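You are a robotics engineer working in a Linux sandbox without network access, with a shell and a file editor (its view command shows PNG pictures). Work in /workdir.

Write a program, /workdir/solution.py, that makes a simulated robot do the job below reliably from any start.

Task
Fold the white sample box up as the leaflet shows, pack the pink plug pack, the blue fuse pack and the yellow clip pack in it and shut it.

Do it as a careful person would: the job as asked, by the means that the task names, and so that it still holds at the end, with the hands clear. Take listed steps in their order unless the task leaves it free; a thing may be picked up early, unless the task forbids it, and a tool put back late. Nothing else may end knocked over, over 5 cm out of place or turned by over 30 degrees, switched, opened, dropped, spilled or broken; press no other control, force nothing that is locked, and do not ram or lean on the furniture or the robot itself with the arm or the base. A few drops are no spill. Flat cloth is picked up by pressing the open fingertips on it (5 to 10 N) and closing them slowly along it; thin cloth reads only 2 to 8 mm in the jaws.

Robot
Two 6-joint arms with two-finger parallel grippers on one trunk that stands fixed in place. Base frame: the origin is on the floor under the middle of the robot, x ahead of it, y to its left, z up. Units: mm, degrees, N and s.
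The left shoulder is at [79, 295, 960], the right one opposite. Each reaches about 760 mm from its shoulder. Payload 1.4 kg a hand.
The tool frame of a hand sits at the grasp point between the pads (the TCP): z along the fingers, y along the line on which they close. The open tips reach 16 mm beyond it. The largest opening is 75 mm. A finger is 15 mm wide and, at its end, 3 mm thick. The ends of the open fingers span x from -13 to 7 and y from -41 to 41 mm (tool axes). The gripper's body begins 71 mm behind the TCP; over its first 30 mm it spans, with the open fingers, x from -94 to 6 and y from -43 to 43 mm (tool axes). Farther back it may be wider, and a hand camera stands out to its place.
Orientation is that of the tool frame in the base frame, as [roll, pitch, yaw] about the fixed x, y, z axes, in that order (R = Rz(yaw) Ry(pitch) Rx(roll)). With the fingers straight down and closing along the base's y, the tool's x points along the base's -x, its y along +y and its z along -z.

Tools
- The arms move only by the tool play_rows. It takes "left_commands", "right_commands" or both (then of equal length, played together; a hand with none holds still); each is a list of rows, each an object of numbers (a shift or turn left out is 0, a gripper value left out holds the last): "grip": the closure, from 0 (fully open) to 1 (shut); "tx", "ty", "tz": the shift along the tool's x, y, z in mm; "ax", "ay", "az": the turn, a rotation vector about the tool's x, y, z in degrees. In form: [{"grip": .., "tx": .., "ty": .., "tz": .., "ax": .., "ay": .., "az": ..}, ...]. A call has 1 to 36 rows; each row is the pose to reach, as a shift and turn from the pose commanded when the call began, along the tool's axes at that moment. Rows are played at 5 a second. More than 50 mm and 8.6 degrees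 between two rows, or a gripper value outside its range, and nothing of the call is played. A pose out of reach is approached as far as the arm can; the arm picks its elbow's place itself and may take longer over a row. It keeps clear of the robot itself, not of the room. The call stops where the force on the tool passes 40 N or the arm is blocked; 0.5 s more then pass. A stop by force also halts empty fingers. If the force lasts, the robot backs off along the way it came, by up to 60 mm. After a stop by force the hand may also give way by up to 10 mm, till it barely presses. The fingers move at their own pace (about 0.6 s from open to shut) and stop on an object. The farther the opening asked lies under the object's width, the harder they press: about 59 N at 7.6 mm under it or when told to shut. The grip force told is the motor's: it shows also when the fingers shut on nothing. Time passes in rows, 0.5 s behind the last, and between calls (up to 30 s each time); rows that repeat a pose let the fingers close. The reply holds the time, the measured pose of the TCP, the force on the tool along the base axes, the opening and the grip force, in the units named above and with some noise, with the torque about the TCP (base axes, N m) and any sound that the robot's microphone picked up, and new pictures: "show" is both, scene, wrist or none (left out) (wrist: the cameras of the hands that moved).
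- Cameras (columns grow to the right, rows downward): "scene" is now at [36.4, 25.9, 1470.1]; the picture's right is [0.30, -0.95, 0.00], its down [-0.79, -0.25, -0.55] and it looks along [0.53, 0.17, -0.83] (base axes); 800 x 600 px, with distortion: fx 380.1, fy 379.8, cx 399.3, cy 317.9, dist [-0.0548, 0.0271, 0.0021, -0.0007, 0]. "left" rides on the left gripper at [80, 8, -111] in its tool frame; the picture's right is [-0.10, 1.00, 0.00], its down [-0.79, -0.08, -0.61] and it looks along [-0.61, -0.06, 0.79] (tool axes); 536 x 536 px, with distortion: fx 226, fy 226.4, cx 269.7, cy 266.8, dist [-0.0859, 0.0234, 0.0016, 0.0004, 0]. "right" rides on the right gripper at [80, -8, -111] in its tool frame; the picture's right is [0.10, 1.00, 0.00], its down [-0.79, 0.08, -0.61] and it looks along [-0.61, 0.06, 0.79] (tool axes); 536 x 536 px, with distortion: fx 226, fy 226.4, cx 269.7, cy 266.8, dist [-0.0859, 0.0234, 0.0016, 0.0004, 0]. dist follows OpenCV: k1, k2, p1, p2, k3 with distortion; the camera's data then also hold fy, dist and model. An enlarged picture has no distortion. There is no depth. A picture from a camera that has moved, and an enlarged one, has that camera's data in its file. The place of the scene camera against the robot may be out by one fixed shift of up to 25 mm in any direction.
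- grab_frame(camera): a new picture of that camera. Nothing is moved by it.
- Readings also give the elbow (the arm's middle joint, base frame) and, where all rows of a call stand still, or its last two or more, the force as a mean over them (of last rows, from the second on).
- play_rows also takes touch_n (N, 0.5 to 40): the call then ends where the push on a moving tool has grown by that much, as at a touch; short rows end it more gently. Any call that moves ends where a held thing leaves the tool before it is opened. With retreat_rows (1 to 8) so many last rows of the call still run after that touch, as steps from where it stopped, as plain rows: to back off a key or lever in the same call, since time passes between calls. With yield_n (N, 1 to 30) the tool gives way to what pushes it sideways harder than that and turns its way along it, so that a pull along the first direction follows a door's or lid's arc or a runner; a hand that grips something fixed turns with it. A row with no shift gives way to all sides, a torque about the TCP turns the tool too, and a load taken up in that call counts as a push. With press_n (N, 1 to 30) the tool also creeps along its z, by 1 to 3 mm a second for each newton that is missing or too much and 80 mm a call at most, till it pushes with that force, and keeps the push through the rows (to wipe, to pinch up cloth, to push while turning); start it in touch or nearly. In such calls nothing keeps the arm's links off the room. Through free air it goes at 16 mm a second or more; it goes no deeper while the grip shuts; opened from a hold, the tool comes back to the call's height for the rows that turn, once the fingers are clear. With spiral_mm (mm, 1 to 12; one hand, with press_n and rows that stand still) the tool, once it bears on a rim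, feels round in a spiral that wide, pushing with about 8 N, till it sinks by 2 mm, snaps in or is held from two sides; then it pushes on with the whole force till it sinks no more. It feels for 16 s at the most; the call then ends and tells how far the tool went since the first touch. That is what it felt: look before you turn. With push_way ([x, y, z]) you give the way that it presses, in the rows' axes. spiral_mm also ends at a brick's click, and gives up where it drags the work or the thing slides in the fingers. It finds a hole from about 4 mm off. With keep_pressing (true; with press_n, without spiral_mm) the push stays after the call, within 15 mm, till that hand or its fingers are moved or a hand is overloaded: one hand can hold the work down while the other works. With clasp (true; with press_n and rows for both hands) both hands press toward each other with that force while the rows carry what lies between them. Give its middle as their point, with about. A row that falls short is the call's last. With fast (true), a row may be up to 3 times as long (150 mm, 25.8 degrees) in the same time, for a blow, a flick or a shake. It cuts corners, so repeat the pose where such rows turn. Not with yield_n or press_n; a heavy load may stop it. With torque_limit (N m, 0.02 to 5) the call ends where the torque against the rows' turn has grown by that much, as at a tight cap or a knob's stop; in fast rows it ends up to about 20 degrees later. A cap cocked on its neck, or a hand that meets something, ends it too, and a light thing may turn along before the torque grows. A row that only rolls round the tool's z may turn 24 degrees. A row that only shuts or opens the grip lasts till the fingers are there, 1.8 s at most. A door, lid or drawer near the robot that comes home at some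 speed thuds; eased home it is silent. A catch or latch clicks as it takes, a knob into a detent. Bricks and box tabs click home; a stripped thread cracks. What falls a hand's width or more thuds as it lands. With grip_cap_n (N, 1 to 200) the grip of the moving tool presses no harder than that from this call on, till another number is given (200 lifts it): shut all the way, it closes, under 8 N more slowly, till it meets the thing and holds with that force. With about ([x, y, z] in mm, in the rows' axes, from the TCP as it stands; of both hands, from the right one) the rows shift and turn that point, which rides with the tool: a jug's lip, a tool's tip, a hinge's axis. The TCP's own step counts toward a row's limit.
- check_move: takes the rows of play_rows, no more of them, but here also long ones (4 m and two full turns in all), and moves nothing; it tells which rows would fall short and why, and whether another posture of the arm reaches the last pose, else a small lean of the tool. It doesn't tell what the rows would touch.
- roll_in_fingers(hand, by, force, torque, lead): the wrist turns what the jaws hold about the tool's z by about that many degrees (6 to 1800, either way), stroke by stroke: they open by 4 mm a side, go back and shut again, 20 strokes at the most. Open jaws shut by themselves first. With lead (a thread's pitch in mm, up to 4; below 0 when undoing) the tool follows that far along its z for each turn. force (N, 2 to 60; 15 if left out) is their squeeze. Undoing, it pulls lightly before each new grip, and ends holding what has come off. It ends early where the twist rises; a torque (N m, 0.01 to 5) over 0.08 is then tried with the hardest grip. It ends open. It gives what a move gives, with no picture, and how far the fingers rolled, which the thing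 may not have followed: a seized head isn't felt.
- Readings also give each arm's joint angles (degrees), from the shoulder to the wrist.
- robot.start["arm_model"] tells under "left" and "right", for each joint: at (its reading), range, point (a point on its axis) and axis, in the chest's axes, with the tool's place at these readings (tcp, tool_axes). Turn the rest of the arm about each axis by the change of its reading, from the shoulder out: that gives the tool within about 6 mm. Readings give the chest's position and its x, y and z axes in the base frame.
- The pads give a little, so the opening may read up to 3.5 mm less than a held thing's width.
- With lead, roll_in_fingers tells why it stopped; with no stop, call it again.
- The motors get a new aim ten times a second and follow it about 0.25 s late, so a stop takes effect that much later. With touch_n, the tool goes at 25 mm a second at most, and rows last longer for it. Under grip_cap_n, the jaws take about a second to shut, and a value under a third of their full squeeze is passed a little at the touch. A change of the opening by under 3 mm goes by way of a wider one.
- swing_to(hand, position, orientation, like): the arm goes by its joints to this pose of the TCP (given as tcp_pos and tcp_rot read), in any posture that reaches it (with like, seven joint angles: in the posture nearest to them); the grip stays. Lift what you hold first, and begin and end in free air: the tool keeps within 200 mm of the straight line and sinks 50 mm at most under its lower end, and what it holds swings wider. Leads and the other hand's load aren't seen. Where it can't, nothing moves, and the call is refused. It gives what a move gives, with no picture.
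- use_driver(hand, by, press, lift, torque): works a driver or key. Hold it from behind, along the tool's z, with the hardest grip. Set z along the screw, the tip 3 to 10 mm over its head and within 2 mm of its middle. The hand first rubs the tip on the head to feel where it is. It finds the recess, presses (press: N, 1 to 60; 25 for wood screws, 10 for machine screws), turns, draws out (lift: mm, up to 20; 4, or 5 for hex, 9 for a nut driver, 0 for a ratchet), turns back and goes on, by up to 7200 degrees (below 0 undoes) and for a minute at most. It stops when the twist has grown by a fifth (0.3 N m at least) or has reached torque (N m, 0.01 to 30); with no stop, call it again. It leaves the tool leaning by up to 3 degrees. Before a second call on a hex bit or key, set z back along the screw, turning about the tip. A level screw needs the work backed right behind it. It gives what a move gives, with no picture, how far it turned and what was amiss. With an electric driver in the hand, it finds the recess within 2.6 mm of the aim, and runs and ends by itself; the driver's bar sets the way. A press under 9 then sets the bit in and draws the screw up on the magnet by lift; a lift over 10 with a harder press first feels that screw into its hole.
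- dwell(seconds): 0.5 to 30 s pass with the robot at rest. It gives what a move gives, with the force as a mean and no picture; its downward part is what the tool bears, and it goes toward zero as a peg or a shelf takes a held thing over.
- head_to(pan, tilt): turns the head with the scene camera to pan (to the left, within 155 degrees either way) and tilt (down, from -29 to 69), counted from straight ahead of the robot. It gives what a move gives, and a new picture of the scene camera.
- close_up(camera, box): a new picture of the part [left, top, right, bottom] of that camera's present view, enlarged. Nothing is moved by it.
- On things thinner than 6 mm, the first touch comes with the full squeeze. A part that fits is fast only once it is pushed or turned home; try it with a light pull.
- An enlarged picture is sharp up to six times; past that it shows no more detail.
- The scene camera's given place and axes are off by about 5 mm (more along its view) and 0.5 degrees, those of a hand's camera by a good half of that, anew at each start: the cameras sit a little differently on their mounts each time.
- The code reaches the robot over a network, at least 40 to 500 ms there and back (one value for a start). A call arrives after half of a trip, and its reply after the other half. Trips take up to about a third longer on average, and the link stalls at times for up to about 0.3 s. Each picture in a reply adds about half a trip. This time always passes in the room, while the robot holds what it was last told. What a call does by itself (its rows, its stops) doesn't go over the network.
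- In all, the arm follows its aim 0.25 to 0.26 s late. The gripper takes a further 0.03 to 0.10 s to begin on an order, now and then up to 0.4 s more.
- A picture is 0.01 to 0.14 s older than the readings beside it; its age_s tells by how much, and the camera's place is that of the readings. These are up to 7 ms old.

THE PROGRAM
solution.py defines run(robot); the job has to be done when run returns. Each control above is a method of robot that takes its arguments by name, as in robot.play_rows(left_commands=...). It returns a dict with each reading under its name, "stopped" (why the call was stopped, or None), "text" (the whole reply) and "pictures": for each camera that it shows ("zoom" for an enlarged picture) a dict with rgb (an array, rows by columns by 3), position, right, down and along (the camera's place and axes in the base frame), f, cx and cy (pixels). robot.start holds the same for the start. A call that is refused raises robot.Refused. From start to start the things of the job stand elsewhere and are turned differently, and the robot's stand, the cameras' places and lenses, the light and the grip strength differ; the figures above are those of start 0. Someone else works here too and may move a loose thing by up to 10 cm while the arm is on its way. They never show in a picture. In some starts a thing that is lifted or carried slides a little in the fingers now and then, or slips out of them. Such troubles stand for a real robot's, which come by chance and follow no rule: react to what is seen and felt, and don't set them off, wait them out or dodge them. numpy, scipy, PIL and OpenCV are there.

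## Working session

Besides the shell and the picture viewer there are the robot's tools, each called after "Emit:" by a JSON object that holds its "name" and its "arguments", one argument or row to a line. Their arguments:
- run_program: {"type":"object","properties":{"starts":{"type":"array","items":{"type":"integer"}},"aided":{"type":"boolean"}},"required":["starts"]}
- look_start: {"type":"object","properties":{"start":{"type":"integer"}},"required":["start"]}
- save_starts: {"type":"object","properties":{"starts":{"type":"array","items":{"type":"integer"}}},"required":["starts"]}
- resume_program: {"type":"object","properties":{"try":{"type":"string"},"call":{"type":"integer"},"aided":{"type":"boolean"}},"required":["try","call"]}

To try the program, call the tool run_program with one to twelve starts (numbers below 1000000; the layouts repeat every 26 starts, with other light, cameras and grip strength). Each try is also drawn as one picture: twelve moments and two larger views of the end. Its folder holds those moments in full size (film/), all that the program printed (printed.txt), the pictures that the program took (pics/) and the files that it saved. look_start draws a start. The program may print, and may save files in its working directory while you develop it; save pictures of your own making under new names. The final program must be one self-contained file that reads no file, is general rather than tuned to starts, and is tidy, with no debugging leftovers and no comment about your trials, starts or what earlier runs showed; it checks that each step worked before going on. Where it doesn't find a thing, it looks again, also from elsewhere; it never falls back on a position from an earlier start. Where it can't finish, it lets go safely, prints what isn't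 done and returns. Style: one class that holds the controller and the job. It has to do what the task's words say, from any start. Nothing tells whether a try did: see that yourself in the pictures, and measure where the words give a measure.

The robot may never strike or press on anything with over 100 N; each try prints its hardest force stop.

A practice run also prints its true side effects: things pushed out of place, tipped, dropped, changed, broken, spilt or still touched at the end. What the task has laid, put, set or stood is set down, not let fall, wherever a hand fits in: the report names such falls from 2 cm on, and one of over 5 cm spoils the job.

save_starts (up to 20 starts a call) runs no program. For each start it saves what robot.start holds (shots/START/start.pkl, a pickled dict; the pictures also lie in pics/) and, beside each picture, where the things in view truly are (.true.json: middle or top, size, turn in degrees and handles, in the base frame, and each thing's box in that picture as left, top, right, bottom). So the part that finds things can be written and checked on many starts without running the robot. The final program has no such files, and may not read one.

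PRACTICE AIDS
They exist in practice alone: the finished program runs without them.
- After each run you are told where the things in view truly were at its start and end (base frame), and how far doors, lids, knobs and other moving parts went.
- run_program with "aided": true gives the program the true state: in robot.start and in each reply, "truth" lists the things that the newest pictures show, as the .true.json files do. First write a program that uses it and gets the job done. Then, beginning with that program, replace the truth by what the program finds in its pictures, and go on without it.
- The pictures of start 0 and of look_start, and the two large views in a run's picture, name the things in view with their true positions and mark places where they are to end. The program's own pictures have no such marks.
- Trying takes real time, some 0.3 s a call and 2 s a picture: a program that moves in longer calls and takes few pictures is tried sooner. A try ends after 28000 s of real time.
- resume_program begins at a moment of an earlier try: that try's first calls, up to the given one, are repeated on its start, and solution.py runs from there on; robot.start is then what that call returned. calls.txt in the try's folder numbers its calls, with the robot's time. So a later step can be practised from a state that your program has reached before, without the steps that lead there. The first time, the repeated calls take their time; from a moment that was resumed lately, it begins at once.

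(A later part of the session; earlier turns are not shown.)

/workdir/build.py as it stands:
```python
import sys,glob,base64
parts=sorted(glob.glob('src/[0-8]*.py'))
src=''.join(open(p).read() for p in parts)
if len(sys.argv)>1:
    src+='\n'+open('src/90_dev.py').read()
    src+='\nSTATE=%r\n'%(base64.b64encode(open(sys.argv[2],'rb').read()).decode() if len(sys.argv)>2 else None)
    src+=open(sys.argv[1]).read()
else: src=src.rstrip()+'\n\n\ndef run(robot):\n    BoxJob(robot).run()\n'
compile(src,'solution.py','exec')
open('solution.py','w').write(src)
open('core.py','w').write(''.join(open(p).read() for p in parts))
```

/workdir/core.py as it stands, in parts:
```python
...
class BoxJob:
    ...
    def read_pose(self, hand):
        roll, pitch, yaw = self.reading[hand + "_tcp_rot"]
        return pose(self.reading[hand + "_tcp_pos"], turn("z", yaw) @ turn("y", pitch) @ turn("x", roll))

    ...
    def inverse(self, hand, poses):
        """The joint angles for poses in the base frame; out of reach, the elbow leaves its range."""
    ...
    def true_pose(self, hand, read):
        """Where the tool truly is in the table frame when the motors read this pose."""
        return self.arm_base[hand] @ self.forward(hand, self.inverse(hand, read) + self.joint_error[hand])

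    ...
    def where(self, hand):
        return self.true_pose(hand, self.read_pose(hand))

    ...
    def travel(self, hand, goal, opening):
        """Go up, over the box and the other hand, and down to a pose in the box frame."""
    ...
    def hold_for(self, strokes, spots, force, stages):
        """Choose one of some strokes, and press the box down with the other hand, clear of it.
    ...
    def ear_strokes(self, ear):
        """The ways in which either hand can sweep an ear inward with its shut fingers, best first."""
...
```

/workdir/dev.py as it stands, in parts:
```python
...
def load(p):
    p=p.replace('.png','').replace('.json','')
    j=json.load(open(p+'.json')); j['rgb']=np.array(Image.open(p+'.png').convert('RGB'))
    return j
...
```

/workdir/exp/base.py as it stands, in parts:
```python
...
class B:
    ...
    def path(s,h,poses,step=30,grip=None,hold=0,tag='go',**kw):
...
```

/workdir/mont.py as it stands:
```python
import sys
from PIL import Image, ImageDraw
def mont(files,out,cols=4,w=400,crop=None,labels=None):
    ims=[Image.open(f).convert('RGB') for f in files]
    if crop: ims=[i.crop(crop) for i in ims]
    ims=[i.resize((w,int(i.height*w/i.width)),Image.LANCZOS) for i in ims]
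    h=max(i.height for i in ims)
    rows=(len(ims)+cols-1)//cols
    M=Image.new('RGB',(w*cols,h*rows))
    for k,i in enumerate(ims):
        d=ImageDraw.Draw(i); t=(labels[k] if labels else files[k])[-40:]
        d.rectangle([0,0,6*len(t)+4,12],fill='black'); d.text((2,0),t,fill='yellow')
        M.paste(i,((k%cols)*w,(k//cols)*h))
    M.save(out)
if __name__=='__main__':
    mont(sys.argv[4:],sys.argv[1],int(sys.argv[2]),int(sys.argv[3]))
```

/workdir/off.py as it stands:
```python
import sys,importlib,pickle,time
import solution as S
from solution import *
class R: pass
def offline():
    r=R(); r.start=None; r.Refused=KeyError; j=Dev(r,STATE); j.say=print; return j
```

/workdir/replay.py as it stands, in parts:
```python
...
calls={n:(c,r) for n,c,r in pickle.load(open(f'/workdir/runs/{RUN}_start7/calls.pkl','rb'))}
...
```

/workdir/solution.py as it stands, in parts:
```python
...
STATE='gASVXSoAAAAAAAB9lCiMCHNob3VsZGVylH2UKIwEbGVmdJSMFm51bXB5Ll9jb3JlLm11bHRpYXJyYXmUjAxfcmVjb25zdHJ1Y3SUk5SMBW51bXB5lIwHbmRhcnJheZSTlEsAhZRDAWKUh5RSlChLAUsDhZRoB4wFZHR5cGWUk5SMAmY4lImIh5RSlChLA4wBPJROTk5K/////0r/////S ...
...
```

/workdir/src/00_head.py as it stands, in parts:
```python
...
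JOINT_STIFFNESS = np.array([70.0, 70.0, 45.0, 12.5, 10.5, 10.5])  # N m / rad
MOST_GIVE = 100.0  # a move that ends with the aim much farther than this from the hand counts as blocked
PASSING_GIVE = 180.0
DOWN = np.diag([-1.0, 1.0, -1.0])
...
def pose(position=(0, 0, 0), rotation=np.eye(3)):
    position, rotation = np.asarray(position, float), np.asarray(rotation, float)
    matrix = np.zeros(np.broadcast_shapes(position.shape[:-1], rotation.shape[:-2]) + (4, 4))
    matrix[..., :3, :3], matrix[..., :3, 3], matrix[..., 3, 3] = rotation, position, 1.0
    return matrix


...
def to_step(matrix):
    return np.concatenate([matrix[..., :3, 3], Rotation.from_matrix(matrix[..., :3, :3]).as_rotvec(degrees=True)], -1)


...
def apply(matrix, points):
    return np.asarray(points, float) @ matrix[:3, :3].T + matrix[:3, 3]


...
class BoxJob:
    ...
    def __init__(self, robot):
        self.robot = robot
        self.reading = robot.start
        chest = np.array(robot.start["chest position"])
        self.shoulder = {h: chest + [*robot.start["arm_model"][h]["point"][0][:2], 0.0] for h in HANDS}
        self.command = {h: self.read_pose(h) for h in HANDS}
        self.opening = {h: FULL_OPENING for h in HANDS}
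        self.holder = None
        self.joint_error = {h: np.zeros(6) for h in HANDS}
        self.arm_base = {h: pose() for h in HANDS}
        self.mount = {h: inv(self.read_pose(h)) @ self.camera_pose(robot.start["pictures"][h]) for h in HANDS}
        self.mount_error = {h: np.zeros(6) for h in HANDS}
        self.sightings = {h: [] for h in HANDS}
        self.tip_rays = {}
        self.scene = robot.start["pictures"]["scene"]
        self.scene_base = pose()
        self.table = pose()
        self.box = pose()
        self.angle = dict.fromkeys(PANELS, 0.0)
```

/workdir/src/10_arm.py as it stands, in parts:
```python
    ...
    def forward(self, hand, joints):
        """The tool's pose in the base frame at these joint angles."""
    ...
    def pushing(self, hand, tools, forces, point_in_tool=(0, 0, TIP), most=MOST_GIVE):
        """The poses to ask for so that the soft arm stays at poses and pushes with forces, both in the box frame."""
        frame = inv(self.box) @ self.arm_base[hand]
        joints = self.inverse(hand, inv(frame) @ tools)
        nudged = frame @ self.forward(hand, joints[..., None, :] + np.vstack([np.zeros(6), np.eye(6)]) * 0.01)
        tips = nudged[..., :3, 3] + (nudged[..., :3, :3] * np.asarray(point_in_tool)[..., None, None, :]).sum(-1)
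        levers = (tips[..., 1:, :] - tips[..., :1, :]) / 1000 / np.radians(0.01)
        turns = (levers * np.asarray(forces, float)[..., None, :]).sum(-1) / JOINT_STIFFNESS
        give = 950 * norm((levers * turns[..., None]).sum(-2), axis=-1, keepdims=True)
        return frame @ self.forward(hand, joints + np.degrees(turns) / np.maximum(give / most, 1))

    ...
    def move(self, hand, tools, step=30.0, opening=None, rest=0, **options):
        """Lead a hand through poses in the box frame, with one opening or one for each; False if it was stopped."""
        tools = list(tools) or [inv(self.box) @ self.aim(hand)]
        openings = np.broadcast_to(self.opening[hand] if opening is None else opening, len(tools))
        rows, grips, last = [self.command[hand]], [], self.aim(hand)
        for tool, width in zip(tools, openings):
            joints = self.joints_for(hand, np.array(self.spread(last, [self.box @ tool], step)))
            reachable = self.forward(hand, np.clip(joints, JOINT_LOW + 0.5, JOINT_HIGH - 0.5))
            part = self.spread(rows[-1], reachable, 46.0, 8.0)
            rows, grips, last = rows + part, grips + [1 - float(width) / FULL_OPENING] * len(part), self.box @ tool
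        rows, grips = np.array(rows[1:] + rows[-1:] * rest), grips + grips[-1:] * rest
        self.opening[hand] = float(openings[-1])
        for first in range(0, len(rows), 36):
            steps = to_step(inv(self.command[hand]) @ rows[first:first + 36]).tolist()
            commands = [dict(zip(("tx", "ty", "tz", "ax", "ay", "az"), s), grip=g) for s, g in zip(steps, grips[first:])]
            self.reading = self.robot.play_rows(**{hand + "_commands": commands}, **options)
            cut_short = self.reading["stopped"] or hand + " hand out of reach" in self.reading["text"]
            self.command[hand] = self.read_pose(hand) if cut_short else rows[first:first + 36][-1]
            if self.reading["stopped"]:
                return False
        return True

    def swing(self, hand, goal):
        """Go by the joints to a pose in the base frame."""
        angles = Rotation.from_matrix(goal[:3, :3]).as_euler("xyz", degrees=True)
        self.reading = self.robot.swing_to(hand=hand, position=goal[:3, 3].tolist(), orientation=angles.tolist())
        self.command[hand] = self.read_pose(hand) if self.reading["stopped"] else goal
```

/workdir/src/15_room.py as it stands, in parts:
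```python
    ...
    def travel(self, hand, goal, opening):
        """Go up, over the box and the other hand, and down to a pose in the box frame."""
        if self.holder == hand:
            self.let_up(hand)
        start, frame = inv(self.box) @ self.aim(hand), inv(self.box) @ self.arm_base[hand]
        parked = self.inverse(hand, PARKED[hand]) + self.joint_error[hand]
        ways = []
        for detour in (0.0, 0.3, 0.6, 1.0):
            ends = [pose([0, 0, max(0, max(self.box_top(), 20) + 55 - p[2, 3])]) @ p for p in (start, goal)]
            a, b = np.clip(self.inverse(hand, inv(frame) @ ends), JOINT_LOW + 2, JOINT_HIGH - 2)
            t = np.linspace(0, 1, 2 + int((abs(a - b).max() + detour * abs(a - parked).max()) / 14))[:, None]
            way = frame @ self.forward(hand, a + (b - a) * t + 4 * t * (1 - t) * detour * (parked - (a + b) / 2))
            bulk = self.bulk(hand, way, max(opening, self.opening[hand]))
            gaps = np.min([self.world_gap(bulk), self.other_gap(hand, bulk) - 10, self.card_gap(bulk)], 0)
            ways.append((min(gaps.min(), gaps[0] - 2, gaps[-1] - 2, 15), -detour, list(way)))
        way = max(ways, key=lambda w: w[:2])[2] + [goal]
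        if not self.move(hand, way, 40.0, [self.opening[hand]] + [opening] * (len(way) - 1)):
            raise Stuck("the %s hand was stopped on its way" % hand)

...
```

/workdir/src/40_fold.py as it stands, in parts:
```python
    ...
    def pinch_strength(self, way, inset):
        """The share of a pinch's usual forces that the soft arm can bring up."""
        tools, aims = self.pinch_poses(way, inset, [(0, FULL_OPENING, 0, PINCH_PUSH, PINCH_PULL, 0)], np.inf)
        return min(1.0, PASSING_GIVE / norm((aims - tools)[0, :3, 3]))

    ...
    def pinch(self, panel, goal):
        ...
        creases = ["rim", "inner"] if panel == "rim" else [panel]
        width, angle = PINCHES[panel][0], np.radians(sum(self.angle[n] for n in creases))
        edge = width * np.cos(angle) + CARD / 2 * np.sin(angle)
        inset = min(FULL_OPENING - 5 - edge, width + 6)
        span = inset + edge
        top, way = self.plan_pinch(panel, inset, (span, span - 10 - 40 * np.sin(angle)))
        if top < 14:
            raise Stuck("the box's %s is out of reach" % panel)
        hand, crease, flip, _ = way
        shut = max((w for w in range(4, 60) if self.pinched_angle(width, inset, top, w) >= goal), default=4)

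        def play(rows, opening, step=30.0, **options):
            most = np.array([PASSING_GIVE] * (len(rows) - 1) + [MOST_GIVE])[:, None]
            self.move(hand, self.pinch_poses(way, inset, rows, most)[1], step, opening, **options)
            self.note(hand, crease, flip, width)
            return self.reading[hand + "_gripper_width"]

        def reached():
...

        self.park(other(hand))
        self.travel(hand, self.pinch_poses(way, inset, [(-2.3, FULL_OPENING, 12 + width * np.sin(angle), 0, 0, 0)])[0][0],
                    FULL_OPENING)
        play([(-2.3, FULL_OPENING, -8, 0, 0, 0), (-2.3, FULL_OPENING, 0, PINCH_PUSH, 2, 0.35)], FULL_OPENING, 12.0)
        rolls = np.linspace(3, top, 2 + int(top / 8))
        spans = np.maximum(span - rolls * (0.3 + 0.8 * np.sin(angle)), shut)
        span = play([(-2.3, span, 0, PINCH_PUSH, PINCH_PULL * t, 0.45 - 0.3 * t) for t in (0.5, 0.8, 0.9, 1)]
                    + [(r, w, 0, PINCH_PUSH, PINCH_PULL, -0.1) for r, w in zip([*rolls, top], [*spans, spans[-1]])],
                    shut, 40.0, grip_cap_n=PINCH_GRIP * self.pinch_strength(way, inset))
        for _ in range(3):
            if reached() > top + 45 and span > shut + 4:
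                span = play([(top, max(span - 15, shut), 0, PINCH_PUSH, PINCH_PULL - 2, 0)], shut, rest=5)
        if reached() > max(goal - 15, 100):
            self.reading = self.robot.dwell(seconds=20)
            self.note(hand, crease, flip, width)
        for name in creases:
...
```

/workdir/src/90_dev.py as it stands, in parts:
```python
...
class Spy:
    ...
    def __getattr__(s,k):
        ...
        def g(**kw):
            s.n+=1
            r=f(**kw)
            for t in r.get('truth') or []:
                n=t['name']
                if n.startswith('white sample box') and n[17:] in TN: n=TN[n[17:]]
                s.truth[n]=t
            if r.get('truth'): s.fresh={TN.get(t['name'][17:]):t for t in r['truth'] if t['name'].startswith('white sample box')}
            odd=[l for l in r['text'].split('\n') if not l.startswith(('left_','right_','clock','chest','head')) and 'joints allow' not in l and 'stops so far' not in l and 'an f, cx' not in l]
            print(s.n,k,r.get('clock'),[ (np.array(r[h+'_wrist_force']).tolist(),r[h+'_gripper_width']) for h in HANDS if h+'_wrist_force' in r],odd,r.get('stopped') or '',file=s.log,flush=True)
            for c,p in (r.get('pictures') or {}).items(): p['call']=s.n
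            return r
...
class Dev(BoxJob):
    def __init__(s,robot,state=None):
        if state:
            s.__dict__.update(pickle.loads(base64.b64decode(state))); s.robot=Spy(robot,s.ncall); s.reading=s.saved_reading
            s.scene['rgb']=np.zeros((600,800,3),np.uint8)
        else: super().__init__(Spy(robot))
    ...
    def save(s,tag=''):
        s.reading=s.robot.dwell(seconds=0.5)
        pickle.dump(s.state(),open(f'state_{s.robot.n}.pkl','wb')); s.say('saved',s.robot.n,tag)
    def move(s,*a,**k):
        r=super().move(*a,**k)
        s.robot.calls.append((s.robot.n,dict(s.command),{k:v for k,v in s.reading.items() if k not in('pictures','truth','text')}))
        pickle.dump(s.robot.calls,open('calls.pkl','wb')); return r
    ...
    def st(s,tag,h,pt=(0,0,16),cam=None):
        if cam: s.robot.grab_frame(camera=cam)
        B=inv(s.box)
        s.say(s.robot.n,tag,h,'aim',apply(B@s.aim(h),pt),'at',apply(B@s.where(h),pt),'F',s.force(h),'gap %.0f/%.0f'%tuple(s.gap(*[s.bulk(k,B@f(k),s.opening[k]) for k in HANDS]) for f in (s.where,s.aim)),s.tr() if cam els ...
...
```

Emit:
{"name": "resume_program", "arguments": {
  "try": "runs/039_start7",
  "call": 81,
  "aided": true
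}}

```text
start 7: the program crashed; ended at 213 s after 31 calls; force stops 0; side effects: none; picture: runs/041_start7/film.png
truly, at the start (base frame, mm): white sample box middle [458.0, 43.0, 751.0], turned -5.0 degrees; pink plug pack middle [357.0, -225.0, 759.0], turned -95.0 degrees; white sample box inside top [458.0, 44.0, 753.0], turned -5.0 degrees; blue fuse pack middle [452.0, -289.0, 759.0], turned 8.0 degrees; yellow clip pack middle [484.0, -187.0, 759.0], turned -68.0 degrees; blue trial plug middle [405.0, -365.0, 794.0], turned -90.0 degrees; white sample box left side middle [365.0, 50.0, 751.0], turned to -0.0 degrees (shut 90.0, open 0.0); white sample box left front ear middle [358.0, -35.0, 751.0], turned to -0.0 degrees (shut 90.0, open 0.0); red trial plug middle [405.0, -430.0, 794.0], turned -90.0 degrees; white sample box left back ear middle [372.0, 133.0, 751.0], turned to 0.0 degrees (shut 90.0, open 0.0); white sample box inner wall middle [447.0, -90.0, 751.0], turned to 0.0 degrees (shut 90.0, open 0.0); white twin adaptor middle [507.0, -400.0, 786.0], turned -90.0 degrees; white sample box front wall middle [451.0, -40.0, 751.0], turned to -0.0 degrees (shut 90.0, open 0.0); white sample box wall top middle [449.0, -65.0, 751.0], turned to -0.0 degrees (shut 90.0, open 0.0); white sample box back wall middle [465.0, 126.0, 751.0], turned to -0.0 degrees (shut 90.0, open 0.0); white sample box left lid wing middle [389.0, 213.0, 751.0], turned to 0.0 degrees (shut 90.0, open 0.0)
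truly, at the end (base frame, mm): white sample box middle [426.0, 49.0, 751.0], turned -7.0 degrees; pink plug pack middle [357.0, -225.0, 759.0], turned -95.0 degrees; white sample box inside top [426.0, 50.0, 753.0], turned -7.0 degrees; blue fuse pack middle [452.0, -289.0, 759.0], turned 8.0 degrees; yellow clip pack middle [484.0, -187.0, 759.0], turned -68.0 degrees; white sample box right side middle [518.0, 38.0, 752.0], turned to 0.1 degrees (shut 90.0, open 0.0); white sample box right back ear middle [527.0, 120.0, 752.0], turned to 1.1 degrees (shut 90.0, open 0.0); white sample box back wall middle [435.0, 131.0, 751.0], turned to 0.0 degrees (shut 90.0, open 0.0); white sample box right front ear middle [508.0, -47.0, 752.0], turned to 0.4 degrees (shut 90.0, open 0.0); white sample box front wall middle [416.0, -34.0, 752.0], turned to 0.0 degrees (shut 90.0, open 0.0); white sample box right lid wing middle [527.0, 202.0, 752.0], turned to 0.0 degrees (shut 90.0, open 0.0); white sample box left side middle [351.0, 57.0, 773.0], turned to 80.9 degrees (shut 90.0, open 0.0); white sample box wall top middle [413.0, -59.0, 752.0], turned to -0.0 degrees (shut 90.0, open 0.0); white sample box left back ear middle [360.0, 140.0, 773.0], turned to -0.8 degrees (shut 90.0, open 0.0); white sample box lid middle [444.0, 209.0, 752.0], turned to 0.0 degrees (shut 90.0, open 0.0); white sample box inner wall middle [410.0, -83.0, 752.0], turned to -0.0 degrees (shut 90.0, open 0.0)
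truly, parts that move: white sample box left side turns from 90 (shut) to 0 (open) degrees: -0 at the start, -0 to 81.2 on the way, 80.9 at the end; white sample box left front ear turns from 90 (shut) to 0 (open) degrees: -0 at the start, -0.8 to -0 on the way, -0.8 at the end; white sample box left back ear turns from 90 (shut) to 0 (open) degrees: 0 at the start, -0.8 to 0 on the way, -0.8 at the end; white sample box inner wall turns from 90 (shut) to 0 (open) degrees: 0 at the start, 0 to 0 on the way, -0 at the end; white sample box front wall turns from 90 (shut) to 0 (open) degrees: -0 at the start, -0 to 0.1 on the way, 0 at the end; white sample box wall top turns from 90 (shut) to 0 (open) degrees: -0 at the start, -0 to -0 on the way, -0 at the end; white sample box back wall turns from 90 (shut) to 0 (open) degrees: -0 at the start, -0 to 0.1 on the way, 0 at the end; white sample box left lid wing turns from 90 (shut) to 0 (open) degrees: 0 at the start, 0 to 0 on the way, 0 at the end
Traceback (most recent call last):
  File "solution.py", line 939, in run
    j.bend('far side',143,76)
    ~~~~~~^^^^^^^^^^^^^^^^^^^
  File "solution.py", line 789, in bend
    raise Stuck("the box's %s would not fold up" % panel)
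<run_path>.Stuck: the box's far side would not fold up
```

```bash
cd /workdir && sed -i "s/and 'joints allow' not in l/and 'joints allow' not in l and 'stops so far' not in l/" src/90_dev.py; W=180 ./lg | grep -v "far: [0-9]'\] $"
```

```text
/workdir/runs/041_start7
85 play_rows 163.3 [([1.6, 0.3, 3.6], 67.5), ([-0.2, 0.4, 1.1], 0.0)] ['stops so far: 1', 'stopped in row 6 (left hand): the arm was blocked (hand on something outside); the comman
# 86 l 1 w 68 g 3 roll -3 tilt -1 in [-28.2   0.9] out [39.2 -2.2] F [2. 0. 4.] est 26 FS=1.0 NS=81.2 NBE=-0.8 
# 88 LOOK [-31.3   3.7  -1.6] NS=81
91 play_rows 174.6 [([4.2, -1.1, 4.2], 53.8), ([-0.1, 0.2, -0.1], 0.0)] ['stops so far: 2', 'stopped in row 5 (left hand): the arm was blocked (hand on something outside); the comm
# 92 l 1 w 54 g 1 roll -1 tilt 0 in [-19.8   3. ] out [34.   1.8] F [ 4. -1.  4.] est 40 FBE=0.9 NS=81.0 NBE=-0.8 
# 94 LOOK [-32.3   3.5  -1.6] NS=81
97 play_rows 185.7 [([2.1, -1.1, 2.0], 56.6), ([0.4, -0.4, 0.6], 0.0)] ['stops so far: 3', 'stopped in row 4 (left hand): the arm was blocked (hand on something outside); the comma
# 98 l 1 w 57 g 1 roll -3 tilt 1 in [-27.5   5.2] out [29.   2.5] F [ 2. -1.  2.] est 47 FBE=1.0 NS=81.0 NBE=-0.8 
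# 100 LOOK [-31.8   3.5  -1.7] NS=81
103 play_rows 197.0 [([1.2, -0.3, 2.3], 56.3), ([0.2, -0.8, 1.1], 0.0)] ['stops so far: 4', 'stopped in row 5 (left hand): the arm was blocked (hand on something outside); the comm
# 104 l 1 w 56 g 0 roll -2 tilt 0 in [-23.3   3.9] out [33.   2.4] F [ 1. -0.  2.] est 41 FBE=1.1 NS=80.9 NBE=-0.8 
# 106 LOOK [-32.6   3.3  -1.8] FBE=1 NS=81
109 play_rows 208.1 [([4.2, -0.8, 3.2], 54.7), ([-0.2, -0.1, -0.2], 0.0)] ['stops so far: 5', 'stopped in row 5 (left hand): the arm was blocked (hand on something outside); the co
# 110 l 1 w 55 g 1 roll -1 tilt 1 in [-20.2   4.5] out [34.4  3.4] F [ 4. -0.  3.] est 39 FBE=1.1 NS=80.9 NBE=-0.8 
# 112 LOOK [-33.5   3.3  -1.9] FBE=1 NS=81
```

```bash
cd /workdir && python3 - <<'E'
p='src/00_head.py'; s=open(p).read()
s=s.replace("MOST_GIVE = 100.0  # a move that ends with the aim much farther than this from the hand counts as blocked\nPASSING_GIVE = 180.0","MOST_GIVE = 108.0  # a hand that stands still much farther than this from its aim counts as blocked\nPASSING_GIVE = 170.0")
open(p,'w').write(s)
p='src/40_fold.py'; s=open(p).read()
s=s.replace("most = np.array([PASSING_GIVE] * (len(rows) - 1) + [MOST_GIVE])[:, None]","most = np.array([[PASSING_GIVE if 0 < row[0] < top else MOST_GIVE] for row in rows])")
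s=s.replace("zip([*rolls, top], [*spans, spans[-1]])","zip(rolls, spans)")
s=s.replace("return min(1.0, PASSING_GIVE / norm","return min(1.0, 1.3 * MOST_GIVE / norm")
open(p,'w').write(s)
E
./b e25 039 81
```

```text
dry ok 12s
```

Emit:
{"name": "resume_program", "arguments": {
  "try": "runs/039_start7",
  "call": 81,
  "aided": true
}}

```text
start 7: the program crashed; ended at 269 s after 37 calls; force stops 0; side effects: none; picture: runs/042_start7/film.png
truly, at the start (base frame, mm): white sample box middle [458.0, 43.0, 751.0], turned -5.0 degrees; pink plug pack middle [357.0, -225.0, 759.0], turned -95.0 degrees; white sample box inside top [458.0, 44.0, 753.0], turned -5.0 degrees; blue fuse pack middle [452.0, -289.0, 759.0], turned 8.0 degrees; yellow clip pack middle [484.0, -187.0, 759.0], turned -68.0 degrees; blue trial plug middle [405.0, -365.0, 794.0], turned -90.0 degrees; white sample box left side middle [365.0, 50.0, 751.0], turned to -0.0 degrees (shut 90.0, open 0.0); white sample box left front ear middle [358.0, -35.0, 751.0], turned to -0.0 degrees (shut 90.0, open 0.0); red trial plug middle [405.0, -430.0, 794.0], turned -90.0 degrees; white sample box left back ear middle [372.0, 133.0, 751.0], turned to 0.0 degrees (shut 90.0, open 0.0); white sample box inner wall middle [447.0, -90.0, 751.0], turned to 0.0 degrees (shut 90.0, open 0.0); white twin adaptor middle [507.0, -400.0, 786.0], turned -90.0 degrees; white sample box front wall middle [451.0, -40.0, 751.0], turned to -0.0 degrees (shut 90.0, open 0.0); white sample box wall top middle [449.0, -65.0, 751.0], turned to -0.0 degrees (shut 90.0, open 0.0); white sample box back wall middle [465.0, 126.0, 751.0], turned to -0.0 degrees (shut 90.0, open 0.0); white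 sample box left lid wing middle [389.0, 213.0, 751.0], turned to 0.0 degrees (shut 90.0, open 0.0)
truly, at the end (base frame, mm): white sample box middle [430.0, 47.0, 751.0], turned -7.0 degrees; pink plug pack middle [357.0, -225.0, 759.0], turned -95.0 degrees; white sample box inside top [430.0, 49.0, 753.0], turned -7.0 degrees; blue fuse pack middle [452.0, -289.0, 759.0], turned 8.0 degrees; yellow clip pack middle [484.0, -187.0, 759.0], turned -68.0 degrees; white sample box right side middle [522.0, 37.0, 756.0], turned to 11.5 degrees (shut 90.0, open 0.0); white sample box right back ear middle [531.0, 119.0, 756.0], turned to 1.0 degrees (shut 90.0, open 0.0); white sample box right front ear middle [512.0, -48.0, 756.0], turned to 0.2 degrees (shut 90.0, open 0.0); white sample box back wall middle [440.0, 130.0, 751.0], turned to 0.0 degrees (shut 90.0, open 0.0); white sample box front wall middle [420.0, -35.0, 752.0], turned to 0.5 degrees (shut 90.0, open 0.0); white sample box right lid wing middle [531.0, 201.0, 752.0], turned to 1.0 degrees (shut 90.0, open 0.0); white sample box left side middle [355.0, 56.0, 773.0], turned to 80.9 degrees (shut 90.0, open 0.0); white sample box wall top middle [417.0, -60.0, 752.0], turned to -0.0 degrees (shut 90.0, open 0.0); white sample box left back ear middle [365.0, 138.0, 773.0], turned to -0.7 degrees (shut 90.0, open 0.0); white sample box lid middle [448.0, 208.0, 752.0], turned to 0.0 degrees (shut 90.0, open 0.0); white sample box inner wall middle [415.0, -84.0, 752.0], turned to -0.0 degrees (shut 90.0, open 0.0)
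truly, parts that move: white sample box left side turns from 90 (shut) to 0 (open) degrees: -0 at the start, -0 to 81.2 on the way, 80.9 at the end; white sample box left front ear turns from 90 (shut) to 0 (open) degrees: -0 at the start, -0.8 to -0 on the way, -0.7 at the end; white sample box left back ear turns from 90 (shut) to 0 (open) degrees: 0 at the start, -0.8 to 0 on the way, -0.7 at the end; white sample box inner wall turns from 90 (shut) to 0 (open) degrees: 0 at the start, 0 to 0 on the way, -0 at the end; white sample box front wall turns from 90 (shut) to 0 (open) degrees: -0 at the start, -0 to 0.5 on the way, 0.5 at the end; white sample box wall top turns from 90 (shut) to 0 (open) degrees: -0 at the start, -0 to -0 on the way, -0 at the end; white sample box back wall turns from 90 (shut) to 0 (open) degrees: -0 at the start, -0 to 2 on the way, 0 at the end; white sample box left lid wing turns from 90 (shut) to 0 (open) degrees: 0 at the start, 0 to 0 on the way, 0 at the end
Traceback (most recent call last):
  File "solution.py", line 939, in run
    j.bend('far side',143,76)
    ~~~~~~^^^^^^^^^^^^^^^^^^^
  File "solution.py", line 789, in bend
    raise Stuck("the box's %s would not fold up" % panel)
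<run_path>.Stuck: the box's far side would not fold up
```

```bash
cd /workdir && W=180 ./lg
```

```text
/workdir/runs/042_start7
85 play_rows 165.3 [([0.8, 0.2, -0.2], 35.8), ([0.0, 0.3, 1.1], 0.0)] ['stopped in row 13 (left hand): the arm was blocked (hand on something outside); the commanded pose is now th
# 86 l 1 w 36 g 0 roll 39 tilt -1 in [-18.9  11.1] out [ 8.9 33.7] F [ 1.  0. -0.] est 102 FS=22.6 NS=81.2 NBE=-0.8 
87 play_rows 168.8 [([1.4, 0.1, 0.1], 16.6), ([0.1, -1.1, 1.1], 0.0)] ['stopped in row 10 (left hand): the arm was blocked (hand on something outside); the commanded pose is now th
# 88 l 1 w 17 g 0 roll 40 tilt -1 in [-23.5   8.2] out [-10.7  18.8] F [ 4. -0.  9.] est 139 FS=22.6 NS=81.2 NBE=-0.8 NFE=-0.8 
# 90 l 1 w 17 g 0 roll 39 tilt -0 in [-27.    5.5] out [-14.   15.9] F [0. 0. 0.] est 145 FS=22.6 NS=81.2 NBE=-0.8 NFE=-0.7 
# 92 LOOK [-28.    3.2  -1.3] FS=23 NS=81
95 play_rows 203.0 [([-1.1, -0.3, -0.3], 21.1), ([-0.3, -0.9, 0.3], 0.0)] ['stopped in row 13 (left hand): the arm was blocked (hand on something outside); the commanded pose is no
# 96 l 1 w 21 g 0 roll 39 tilt -1 in [-19.7   9.1] out [-3.4 22.4] F [-1. -0. -0.] est 124 FS=11.9 FBE=0.9 NS=81.1 NBE=-0.8 FW=0.9 NFE=-0.7 
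# 98 LOOK [-28.5   2.9  -1.5] FS=12 NS=81
101 play_rows 216.5 [([1.5, -0.6, -0.1], 17.0), ([0.9, 0.7, -0.2], 0.0)] ['stopped in row 13 (left hand): the arm was blocked (hand on something outside); the commanded pose is now
# 102 l 1 w 17 g 0 roll 39 tilt -1 in [-18.9   9.6] out [-5.6 20.2] F [ 2. -0. -0.] est 128 FS=11.7 FBE=0.9 NS=81.0 NBE=-0.8 FW=0.9 NFE=-0.7 
# 104 LOOK [-27.3   2.7  -1.8] FS=12 NS=81
107 play_rows 230.1 [([0.8, -0.4, -0.2], 17.0), ([0.2, 0.2, 0.5], 0.0)] ['stopped in row 13 (left hand): the arm was blocked (hand on something outside); the commanded pose is now 
# 108 l 1 w 17 g 0 roll 38 tilt -1 in [-19.1   9.3] out [-5.8 19.8] F [ 1. -0. -0.] est 128 FS=11.6 FBE=1.0 NS=80.9 NBE=-0.7 FW=1.0 NFE=-0.7 
# 110 LOOK [-27.7   2.6  -1.9] FS=12 NS=81
113 play_rows 243.8 [([-0.4, -0.4, 0.2], 17.6), ([0.0, 0.8, 0.0], 0.0)] ['stopped in row 13 (left hand): the arm was blocked (hand on something outside); the commanded pose is now 
# 114 l 1 w 18 g 0 roll 38 tilt -1 in [-20.4   8.3] out [-6.5 19.1] F [-0. -0.  0.] est 128 FS=11.4 FBE=1.0 NS=80.9 NBE=-0.7 FW=1.0 NFE=-0.7 
# 116 l 1 w 18 g 0 roll 37 tilt -1 in [-23.7   5.7] out [-9.7 16.4] F [0. 0. 0.] est 136 FS=11.5 FBE=1.0 NS=80.9 NBE=-0.7 FW=1.0 NFE=-0.7 
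# 118 LOOK [-29.1   2.4  -1.9] FS=12 NS=81
```

```bash
cd /workdir && python3 replay.py 041 | cut -c1-100; python3 replay.py 042 | cut -c1-100| head -3; cat > /tmp/t.py <<'E'
import sys; sys.path.insert(0,'/workdir')
from off import *
j=offline()
for run,ns in (('034',(41,42)),('036',range(58,68)),('037',range(60,70)),('040',(84,85,95)),('042',(82,83,84,93,94,99,100))):
  for n,cmd,r in pickle.load(open(f'runs/{run}_start7/calls.pkl','rb')):
    j.reading=r; h='right' if run=='034' else 'left'
    d=to_step(inv(j.read_pose(h))@cmd[h])
    if n in ns: print(run,n,'%.0f mm %.0f deg'%(norm(d[:3]),norm(d[3:])),j.inverse(h,cmd[h])-j.inverse(h,j.read_pose(h)), apply(j.where(h),(0,0,16)) if run=='042' else '',apply(j.true_pose(h,cmd[h]),(0,0,16)) if run=='042' else '')
E
python3 /tmp/t.py
```

```text
85 6 13 ['160mm 29d', '164mm 30d', '174mm 26d'] [-2.4  1.7 25.3 -1.9 -5.8  1.6] [-0.05, -0.02, -1.0,
91 5 13 ['158mm 28d', '163mm 29d', '167mm 31d'] [-1.3 11.8  7.  11.4 -2.9  1.4] [-0.02, 0.01, -1.0, 
97 4 13 ['142mm 22d', '154mm 26d', '158mm 28d'] [-1.4 12.   6.4  9.  -3.2  0.8] [-0.05, 0.01, -1.0, 
103 5 13 ['157mm 28d', '161mm 29d', '165mm 30d'] [-1.3 12.3  6.3 11.3 -2.8  1.4] [-0.03, 0.01, -1.0,
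109 5 13 ['159mm 28d', '163mm 29d', '167mm 30d'] [-1.3 12.1  6.9 11.2 -2.6  1.6] [-0.02, 0.01, -1.0,
Stuck("the box's far side would not fold up")
85 13 13 ['144mm 30d', '125mm 25d', '106mm 19d'] [-0.6  3.7  3.1 11.8  0.4  2.2] [0.63, -0.02, -0.77
87 10 10 ['109mm 20d', '109mm 20d', '109mm 20d'] [-0.9  3.9  3.1 12.   0.8  1.6] [0.64, -0.01, -0.77
95 13 13 ['141mm 30d', '123mm 25d', '104mm 19d'] [-0.7  3.1  3.1 12.3  1.1  2. ] [0.63, -0.01, -0.77
034 41 115 mm 22 deg [ 0.1  5.8  3.1 12.   9.6 -3.3]  
034 42 115 mm 22 deg [ 0.2  5.8  3.  12.2  9.6 -3.2]  
036 58 60 mm 7 deg [ 0.4  6.1  3.4 -2.7  2.6  0.6]  
036 60 61 mm 2 deg [ 1.5  6.9  2.8 -8.2  1.6  2. ]  
036 62 82 mm 8 deg [  1.5   6.6   1.7 -15.5  -2.8   2.9]  
036 65 95 mm 12 deg [  2.    6.7   1.  -18.5  -3.9   3.2]  
036 67 4 mm 1 deg [-0.1 -0.9  0.9 -0.  -0.5 -0. ]  
037 61 4 mm 0 deg [ 0.1  0.4  0.2 -0.4 -0.3  0.3]  
037 62 79 mm 12 deg [ 0.2  6.1  4.1  1.1 -4.5  0.2]  
037 63 49 mm 7 deg [ 1.   5.3  1.3 -5.3 -6.4 -1.1]  
037 65 68 mm 10 deg [  0.8   5.1   1.2 -12.3  -6.9  -2.8]  
037 67 69 mm 10 deg [  0.7   4.7   1.6 -13.   -7.2  -2.8]  
040 84 100 mm 18 deg [ 0.   4.3  3.7  9.5 -3.2  1.7]  
040 85 107 mm 19 deg [ 0.   4.8  3.6 10.7 -3.4  1.8]  
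040 95 88 mm 6 deg [ -0.4   9.8   3.  -11.   -5.9  -2. ]  
042 83 2 mm 1 deg [ 0.1 -0.1  0.1 -0.4  0.2 -0.2] [53.2 23.1 13.4] [55.  22.9 13.6]
042 84 103 mm 14 deg [-0.2  8.   5.   0.2 -3.8 -0.3] [46.9 25.5  0.8] [-10.2  56.1 -85.2]
042 93 10 mm 2 deg [ 0.3 -1.4  1.2 -1.9  0.7 -0.3] [44.3 25.3 22.9] [51.8 23.3 30. ]
042 94 101 mm 12 deg [ 0.   8.5  4.5 -1.3 -3.3 -0.6] [35.8 27.7  2.8] [-14.1  56.8 -84.4]
042 99 14 mm 3 deg [ 0.2 -1.6  1.3 -2.9  0.6 -0.4] [41.4 26.8 14.1] [53.4 22.8 22.4]
042 100 99 mm 12 deg [ 0.1  9.6  2.   0.3 -3.3 -0.5] [35.3 26.8  1.1] [-12.1  56.1 -84.8]
```

```bash
cd /workdir && python3 - <<'E'
p='src/00_head.py'; s=open(p).read()
s=s.replace("MOST_GIVE = 108.0","MOST_GIVE = 102.0").replace("PASSING_GIVE = 170.0","PASSING_GIVE = 150.0")
s=s.replace("        self.holder = None\n","        self.holder = None\n        self.unsure = set()\n")
open(p,'w').write(s)
p='src/40_fold.py'; s=open(p).read()
s=s.replace("0 < row[0] < top else","0 < row[0] < top - 12 else")
s=s.replace("        hand, crease, flip, _ = way\n","        (hand, crease, flip, _), top = way, min(top, 26 + 40 * angle)\n")
open(p,'w').write(s)
p='src/10_arm.py'; s=open(p).read()
s=s.replace('''            cut_short = self.reading["stopped"] or hand + " hand out of reach" in self.reading["text"]
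            self.command[hand] = self.read_pose(hand) if cut_short else rows[first:first + 36][-1]
''','''            self.command[hand] = rows[first:first + 36][-1]
            if self.reading["stopped"] or hand + " hand out of reach" in self.reading["text"]:
                self.command[hand] = self.read_pose(hand)
                self.unsure.add(hand)
''')
s=s.replace('''if self.reading["stopped"] else goal
''','''if self.reading["stopped"] else goal
        self.unsure.discard(hand)
''')
open(p,'w').write(s)
p='src/15_room.py'; s=open(p).read()
s=s.replace('''        if not self.move(hand, way, 40.0''','''        if hand in self.unsure:
            self.move(hand, way[:1])
            self.swing(hand, self.command[hand])
        if not self.move(hand, way, 40.0''')
open(p,'w').write(s)
p='src/90_dev.py'; s=open(p).read()
s=s.replace("            s.__dict__.update(pickle","            s.unsure=set(); s.__dict__.update(pickle")
open(p,'w').write(s)
p='build.py'; s=open(p).read()
s=s.replace("    src+=open(sys.argv[1]).read()\n","""    src+=open(sys.argv[1]).read()
    src+='''
_run=run
def run(robot):
    try: _run(robot)
    except Stuck as e: print('STUCK',e)
'''
""")
open(p,'w').write(s)
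E
./b e25 039 81
```

```text
dry ok 7s
```

Emit:
{"name": "resume_program", "arguments": {
  "try": "runs/039_start7",
  "call": 81,
  "aided": true
}}

```text
start 7: the program ran to its end; ended at 428 s after 77 calls; force stops 0; side effects: sample box is still touched; picture: runs/043_start7/film.png
truly, at the start (base frame, mm): white sample box middle [458.0, 43.0, 751.0], turned -5.0 degrees; pink plug pack middle [357.0, -225.0, 759.0], turned -95.0 degrees; white sample box inside top [458.0, 44.0, 753.0], turned -5.0 degrees; blue fuse pack middle [452.0, -289.0, 759.0], turned 8.0 degrees; yellow clip pack middle [484.0, -187.0, 759.0], turned -68.0 degrees; blue trial plug middle [405.0, -365.0, 794.0], turned -90.0 degrees; white sample box left side middle [365.0, 50.0, 751.0], turned to -0.0 degrees (shut 90.0, open 0.0); white sample box left front ear middle [358.0, -35.0, 751.0], turned to -0.0 degrees (shut 90.0, open 0.0); red trial plug middle [405.0, -430.0, 794.0], turned -90.0 degrees; white sample box left back ear middle [372.0, 133.0, 751.0], turned to 0.0 degrees (shut 90.0, open 0.0); white sample box inner wall middle [447.0, -90.0, 751.0], turned to 0.0 degrees (shut 90.0, open 0.0); white twin adaptor middle [507.0, -400.0, 786.0], turned -90.0 degrees; white sample box front wall middle [451.0, -40.0, 751.0], turned to -0.0 degrees (shut 90.0, open 0.0); white sample box wall top middle [449.0, -65.0, 751.0], turned to -0.0 degrees (shut 90.0, open 0.0); white sample box back wall middle [465.0, 126.0, 751.0], turned to -0.0 degrees (shut 90.0, open 0.0); white sample box left lid wing middle [389.0, 213.0, 751.0], turned to 0.0 degrees (shut 90.0, open 0.0)
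truly, at the end (base frame, mm): white sample box middle [384.0, 53.0, 751.0], turned -5.0 degrees; pink plug pack middle [357.0, -225.0, 759.0], turned -95.0 degrees; white sample box inside top [384.0, 55.0, 753.0], turned -5.0 degrees; yellow clip pack middle [484.0, -187.0, 759.0], turned -68.0 degrees; white sample box front wall middle [376.0, -30.0, 752.0], turned to 0.5 degrees (shut 90.0, open 0.0); white sample box right back ear middle [466.0, 128.0, 773.0], turned to 0.7 degrees (shut 90.0, open 0.0); white sample box wall top middle [374.0, -55.0, 752.0], turned to -0.0 degrees (shut 90.0, open 0.0); white sample box left side middle [309.0, 60.0, 773.0], turned to 80.4 degrees (shut 90.0, open 0.0); white sample box right side middle [459.0, 46.0, 773.0], turned to 79.7 degrees (shut 90.0, open 0.0); white sample box left front ear middle [301.0, -25.0, 773.0], turned to -0.6 degrees (shut 90.0, open 0.0); white sample box right front ear middle [451.0, -39.0, 773.0], turned to -0.9 degrees (shut 90.0, open 0.0); white sample box inner wall middle [371.0, -79.0, 752.0], turned to -0.0 degrees (shut 90.0, open 0.0); white sample box back wall middle [392.0, 136.0, 751.0], turned to 0.0 degrees (shut 90.0, open 0.0); white sample box right lid wing middle [482.0, 208.0, 752.0], turned to 0.0 degrees (shut 90.0, open 0.0); white sample box lid middle [399.0, 213.0, 752.0], turned to 0.2 degrees (shut 90.0, open 0.0); white sample box left back ear middle [317.0, 142.0, 773.0], turned to -0.6 degrees (shut 90.0, open 0.0)
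truly, parts that move: white sample box left side turns from 90 (shut) to 0 (open) degrees: -0 at the start, -0 to 81.2 on the way, 80.4 at the end; white sample box left front ear turns from 90 (shut) to 0 (open) degrees: -0 at the start, -0.8 to -0 on the way, -0.6 at the end; white sample box left back ear turns from 90 (shut) to 0 (open) degrees: 0 at the start, -0.8 to 0 on the way, -0.6 at the end; white sample box inner wall turns from 90 (shut) to 0 (open) degrees: 0 at the start, 0 to 0 on the way, -0 at the end; white sample box front wall turns from 90 (shut) to 0 (open) degrees: -0 at the start, -0 to 0.6 on the way, 0.5 at the end; white sample box wall top turns from 90 (shut) to 0 (open) degrees: -0 at the start, -0 to -0 on the way, -0 at the end; white sample box back wall turns from 90 (shut) to 0 (open) degrees: -0 at the start, -0 to 0.2 on the way, 0 at the end; white sample box left lid wing turns from 90 (shut) to 0 (open) degrees: 0 at the start, 0 to 0 on the way, 0 at the end
STUCK the box's far back ear would not fold in
```

```bash
cd /workdir && W=180 ./lg
```

```text
/workdir/runs/043_start7
# 86 l 1 w 44 g 0 roll 25 tilt -1 in [-28.2   2.2] out [11.7 21.2] F [ 1.  2. 14.] est 92 FS=18.3 NS=81.1 NBE=-0.8 
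# 88 l 1 w 17 g 0 roll 26 tilt -1 in [-26.2   1.9] out [-11.    9.4] F [ 2.  1. 12.] est 145 FS=18.3 NS=81.0 NBE=-0.8 
# 90 l 1 w 17 g 0 roll 26 tilt -1 in [-26.5   1.9] out [-11.3   9.4] F [ 2.  1. 12.] est 146 FS=18.3 NS=81.0 NBE=-0.8 
# 92 LOOK [-26.2   3.5  -1.2] FS=18 NS=81
95 play_rows 201.3 [([1.9, -1.5, -0.7], 39.0), ([-0.1, -0.9, 0.0], 0.0)] ['stopped in row 13 (left hand): the arm was blocked; the commanded pose is now the measured one'] stopped 
# 96 l 1 w 39 g 0 roll 41 tilt -1 in [-17.6   9.4] out [11.8 35. ] F [ 2. -1. -1.] est 97 FS=35.6 NS=80.7 NBE=-0.8 
97 play_rows 204.5 [([0.9, -0.4, -0.1], 18.2), ([0.2, 0.3, -1.1], 0.0)] ['stopped in row 9 (left hand): the arm was blocked (hand on something outside); the commanded pose is now t
# 98 l 1 w 18 g 0 roll 40 tilt -0 in [-22.2   9.5] out [-8.4 21.3] F [ 4. -0.  7.] est 131 FS=35.6 NS=80.7 NBE=-0.8 
# 100 l 1 w 18 g 0 roll 39 tilt -0 in [-26.8   5.5] out [-12.6  17. ] F [0. 0. 0.] est 141 FS=35.5 NS=80.7 NBE=-0.7 
# 102 LOOK [-45.7   3.9  -0.6] FS=36 NS=81
107 play_rows 240.6 [([1.2, -0.2, 0.9], 18.9), ([0.1, 0.3, 0.5], 0.0)] ['stopped in row 13 (left hand): the arm was blocked; the commanded pose is now the measured one'] stopped in
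# 108 l 1 w 19 g 1 roll 41 tilt -0 in [-20.8  13.5] out [-6.5 25.9] F [ 1. -0.  1.] est 129 FS=109.4 NS=80.6 NBE=-0.7 NFE=-0.7 
# 110 l 1 w 21 g 1 roll 40 tilt -0 in [-22.9  13.6] out [-6.7 27.1] F [1. 0. 1.] est 127 FS=93.3 NS=80.6 NBE=-0.7 NFE=-0.7 
# 112 LOOK [-67.5   3.8  -1. ] FS=64 NS=80
# 118 l -1 w 22 g 5 roll 39 tilt -0 in [-48.6   4.3] out [-31.2  18.3] F [ 2. -2. 11.] est 156 FS=128.8 FBE=-1.8 FFE=-1.8 NS=80.5 NBE=-0.7 NFE=-0.7 
# 120 l -1 w 31 g 0 roll 40 tilt -0 in [-51.    2.2] out [-27.4  21.7] F [ 4. -0. 13.] est 146 FS=127.9 FBE=-0.6 FFE=-0.6 NS=80.5 NBE=-0.7 NFE=-0.7 
# 122 LOOK [-74.1   4.   -0.9] FS=71 NS=80
# 126 l -1 w 33 g 0 roll 39 tilt 0 in [-52.1   2.2] out [-26.9  22.8] F [ 8.  1. 13.] est 144 FS=131.0 NS=80.5 NBE=-0.7 NFE=-0.7 
# 128 l -1 w 30 g 0 roll 39 tilt 0 in [-51.    2.6] out [-27.5  21.9] F [ 3. -0. 14.] est 146 FS=136.2 FBE=-3.7 FFE=-3.7 NS=80.4 NBE=-0.7 NFE=-0.7 
# 130 LOOK [-74.8   4.3  -0.8] FS=80 NS=80
# saved 131 
# 137 swept left aim [74.4 26.1 34.6] at [77.9 29.6 37.5] F [-1.8  0.7  0.3] gap 47/73 FS=87.9 FBE=1.0 NS=80.4 NFE=-0.7 FFE=-0.9 NBE=-0.7 | box [384.0, 53.0, 751.0] -6.0 tilt 0
# 140 LOOK [-74.9   4.2  -0.8] FS=80 NS=80
# 143 swept left aim [74.4 26.1 34.6] at [77.6 29.5 37. ] F [-2.5  1.3  0.3] gap 46/73 FS=88.0 front=0.6 FBE=0.6 NS=80.4 NFE=-0.6 FFE=-0.9 NBE=-0.7 | box [384.0, 53.0, 751.0] -6.0 
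# 146 LOOK [-74.9   4.2  -0.8] FS=80 NS=80
# 149 swept left aim [74.4 26.1 34.6] at [77.7 30.  38. ] F [-1.4  0.5  1. ] gap 47/73 FS=87.3 NS=80.4 NFE=-0.6 FFE=-0.9 NBE=-0.7 | box [384.0, 53.0, 751.0] -6.0 tilt 0
# 152 LOOK [-75.    4.2  -0.7] FS=80 NS=80
# 155 swept left aim [74.4 26.1 34.6] at [77.7 29.4 37.1] F [-1.   0.9  0.5] gap 46/73 FS=88.3 NS=80.4 NFE=-0.6 FFE=-0.9 NBE=-0.6 | box [384.0, 53.0, 751.0] -5.0 tilt 0
# 158 LOOK [-75.1   4.2  -0.7] FS=80 NS=80
```

```bash
cd /workdir && ls runs/043_start7/pics | tail -12 | tr '\n' ' '; ls runs/043_start7/film | tr '\n' ' '; python3 mont.py pics/m.jpg 2 536 runs/043_start7/pics/137_left.png runs/043_start7/pics/140_left.png; sed -n '/^13[2-7] /p' runs/043_start7/log.txt | cut -c1-150
```

```text
179_left.json 179_left.png 182_left.json 182_left.png 186_left.json 186_left.png 189_left.json 189_left.png 192_left.json 192_left.png 196_left.json 196_left.png 00_148s.png 01_158s.png 02_189s.png 03_201s.png 04_225s.png 05_261s.png 06_278s.png 07_336s.png 08_356s.png 09_379s.png 10_425s.png 11_428s.png 132 play_rows 347.7 [([1.0, -0.7, 0.8], 74.6), ([0.0, 0.5, 1.0], 0.0)] [] 
133 play_rows 352.6 [([0.5, 0.4, 0.5], 74.6), ([0.9, -0.5, 1.4], 0.0)] [] 
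134 play_rows 355.7 [([0.6, -1.0, 1.1], 74.6), ([-0.2, 0.5, 14.3], 0.0)] [] 
135 play_rows 360.8 [([2.7, -0.1, -0.7], 0.0), ([-0.4, 0.2, 13.8], 0.0)] [] 
136 play_rows 365.1 [([-1.7, 0.9, 0.3], 0.0), ([0.0, 0.4, 13.1], 0.0)] [] 
137 grab_frame None [] ['taken'] Traceback (most recent call last):
  File "/workdir/mont.py", line 16, in <module>
    mont(sys.argv[4:],sys.argv[1],int(sys.argv[2]),int(sys.argv[3]))
    ~~~~^^^^^^^^^^^^^^^^^^^^^^^^^^^^^^^^^^^^^^^^^^^^^^^^^^^^^^^^^^^^
  File "/workdir/mont.py", line 4, in mont
    ims=[Image.open(f).convert('RGB') for f in files]
         ~~~~~~~~~~^^^
    fp = builtins.open(filename, "rb")
FileNotFoundError: [Errno 2] No such file or directory: 'runs/043_start7/pics/137_left.png'
```

```bash
cd /workdir && python3 mont.py pics/m.jpg 2 536 runs/043_start7/pics/192_left.png runs/043_start7/pics/196_left.png
```

```text
(no output)
```

View /workdir/pics/m.jpg

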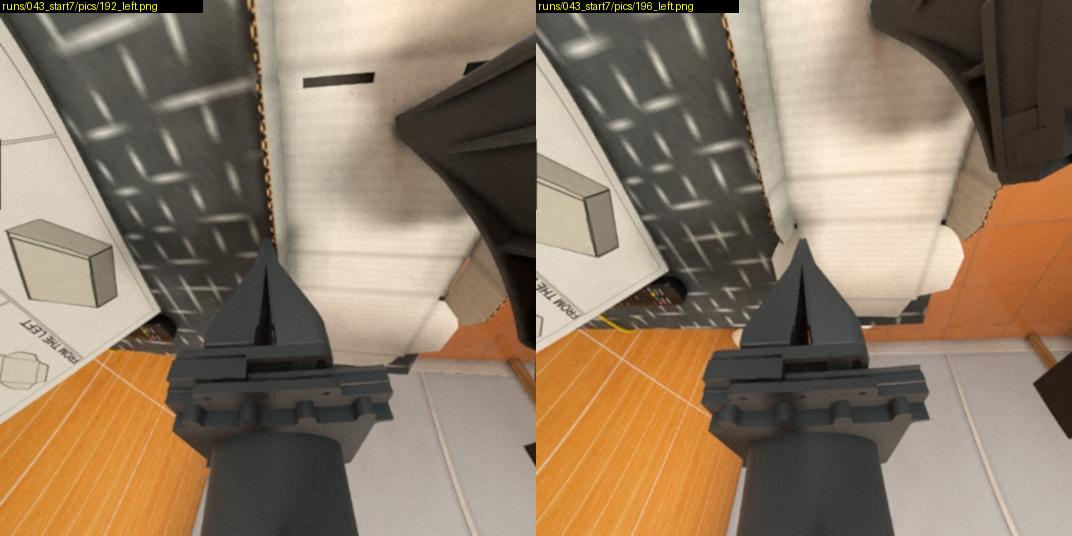

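```bash
cd /workdir && python3 - <<'E'
p='src/10_arm.py'; s=open(p).read()
s=s.replace("        return frame @ self.forward(hand, joints + np.degrees(turns) / np.maximum(give / most, 1))","        give = np.maximum(give, 10.7 * np.degrees(turns[..., 3:4]))\n        return frame @ self.forward(hand, joints + np.degrees(turns) / np.maximum(give / most, 1))")
open(p,'w').write(s)
E
cat > exp/e27.py <<'E'
def run(robot):
    j=Dev(robot,STATE); ear='far back ear'
    strokes, stages = j.ear_strokes(ear)
    h, tools, aims, _ = j.hold_for(strokes, [(0, -y) for y in (40, 85, 10)], 15, stages)
    j.travel(h, pose([0, 0, 35]) @ tools[0], 0); j.save()
    for t,a in zip(tools,aims):
        j.move(h,[a],12); j.st(str(apply(t,(0,0,16))),h,cam=h)
E
./b e27 043 131
```

```text
dry ok 3s
```

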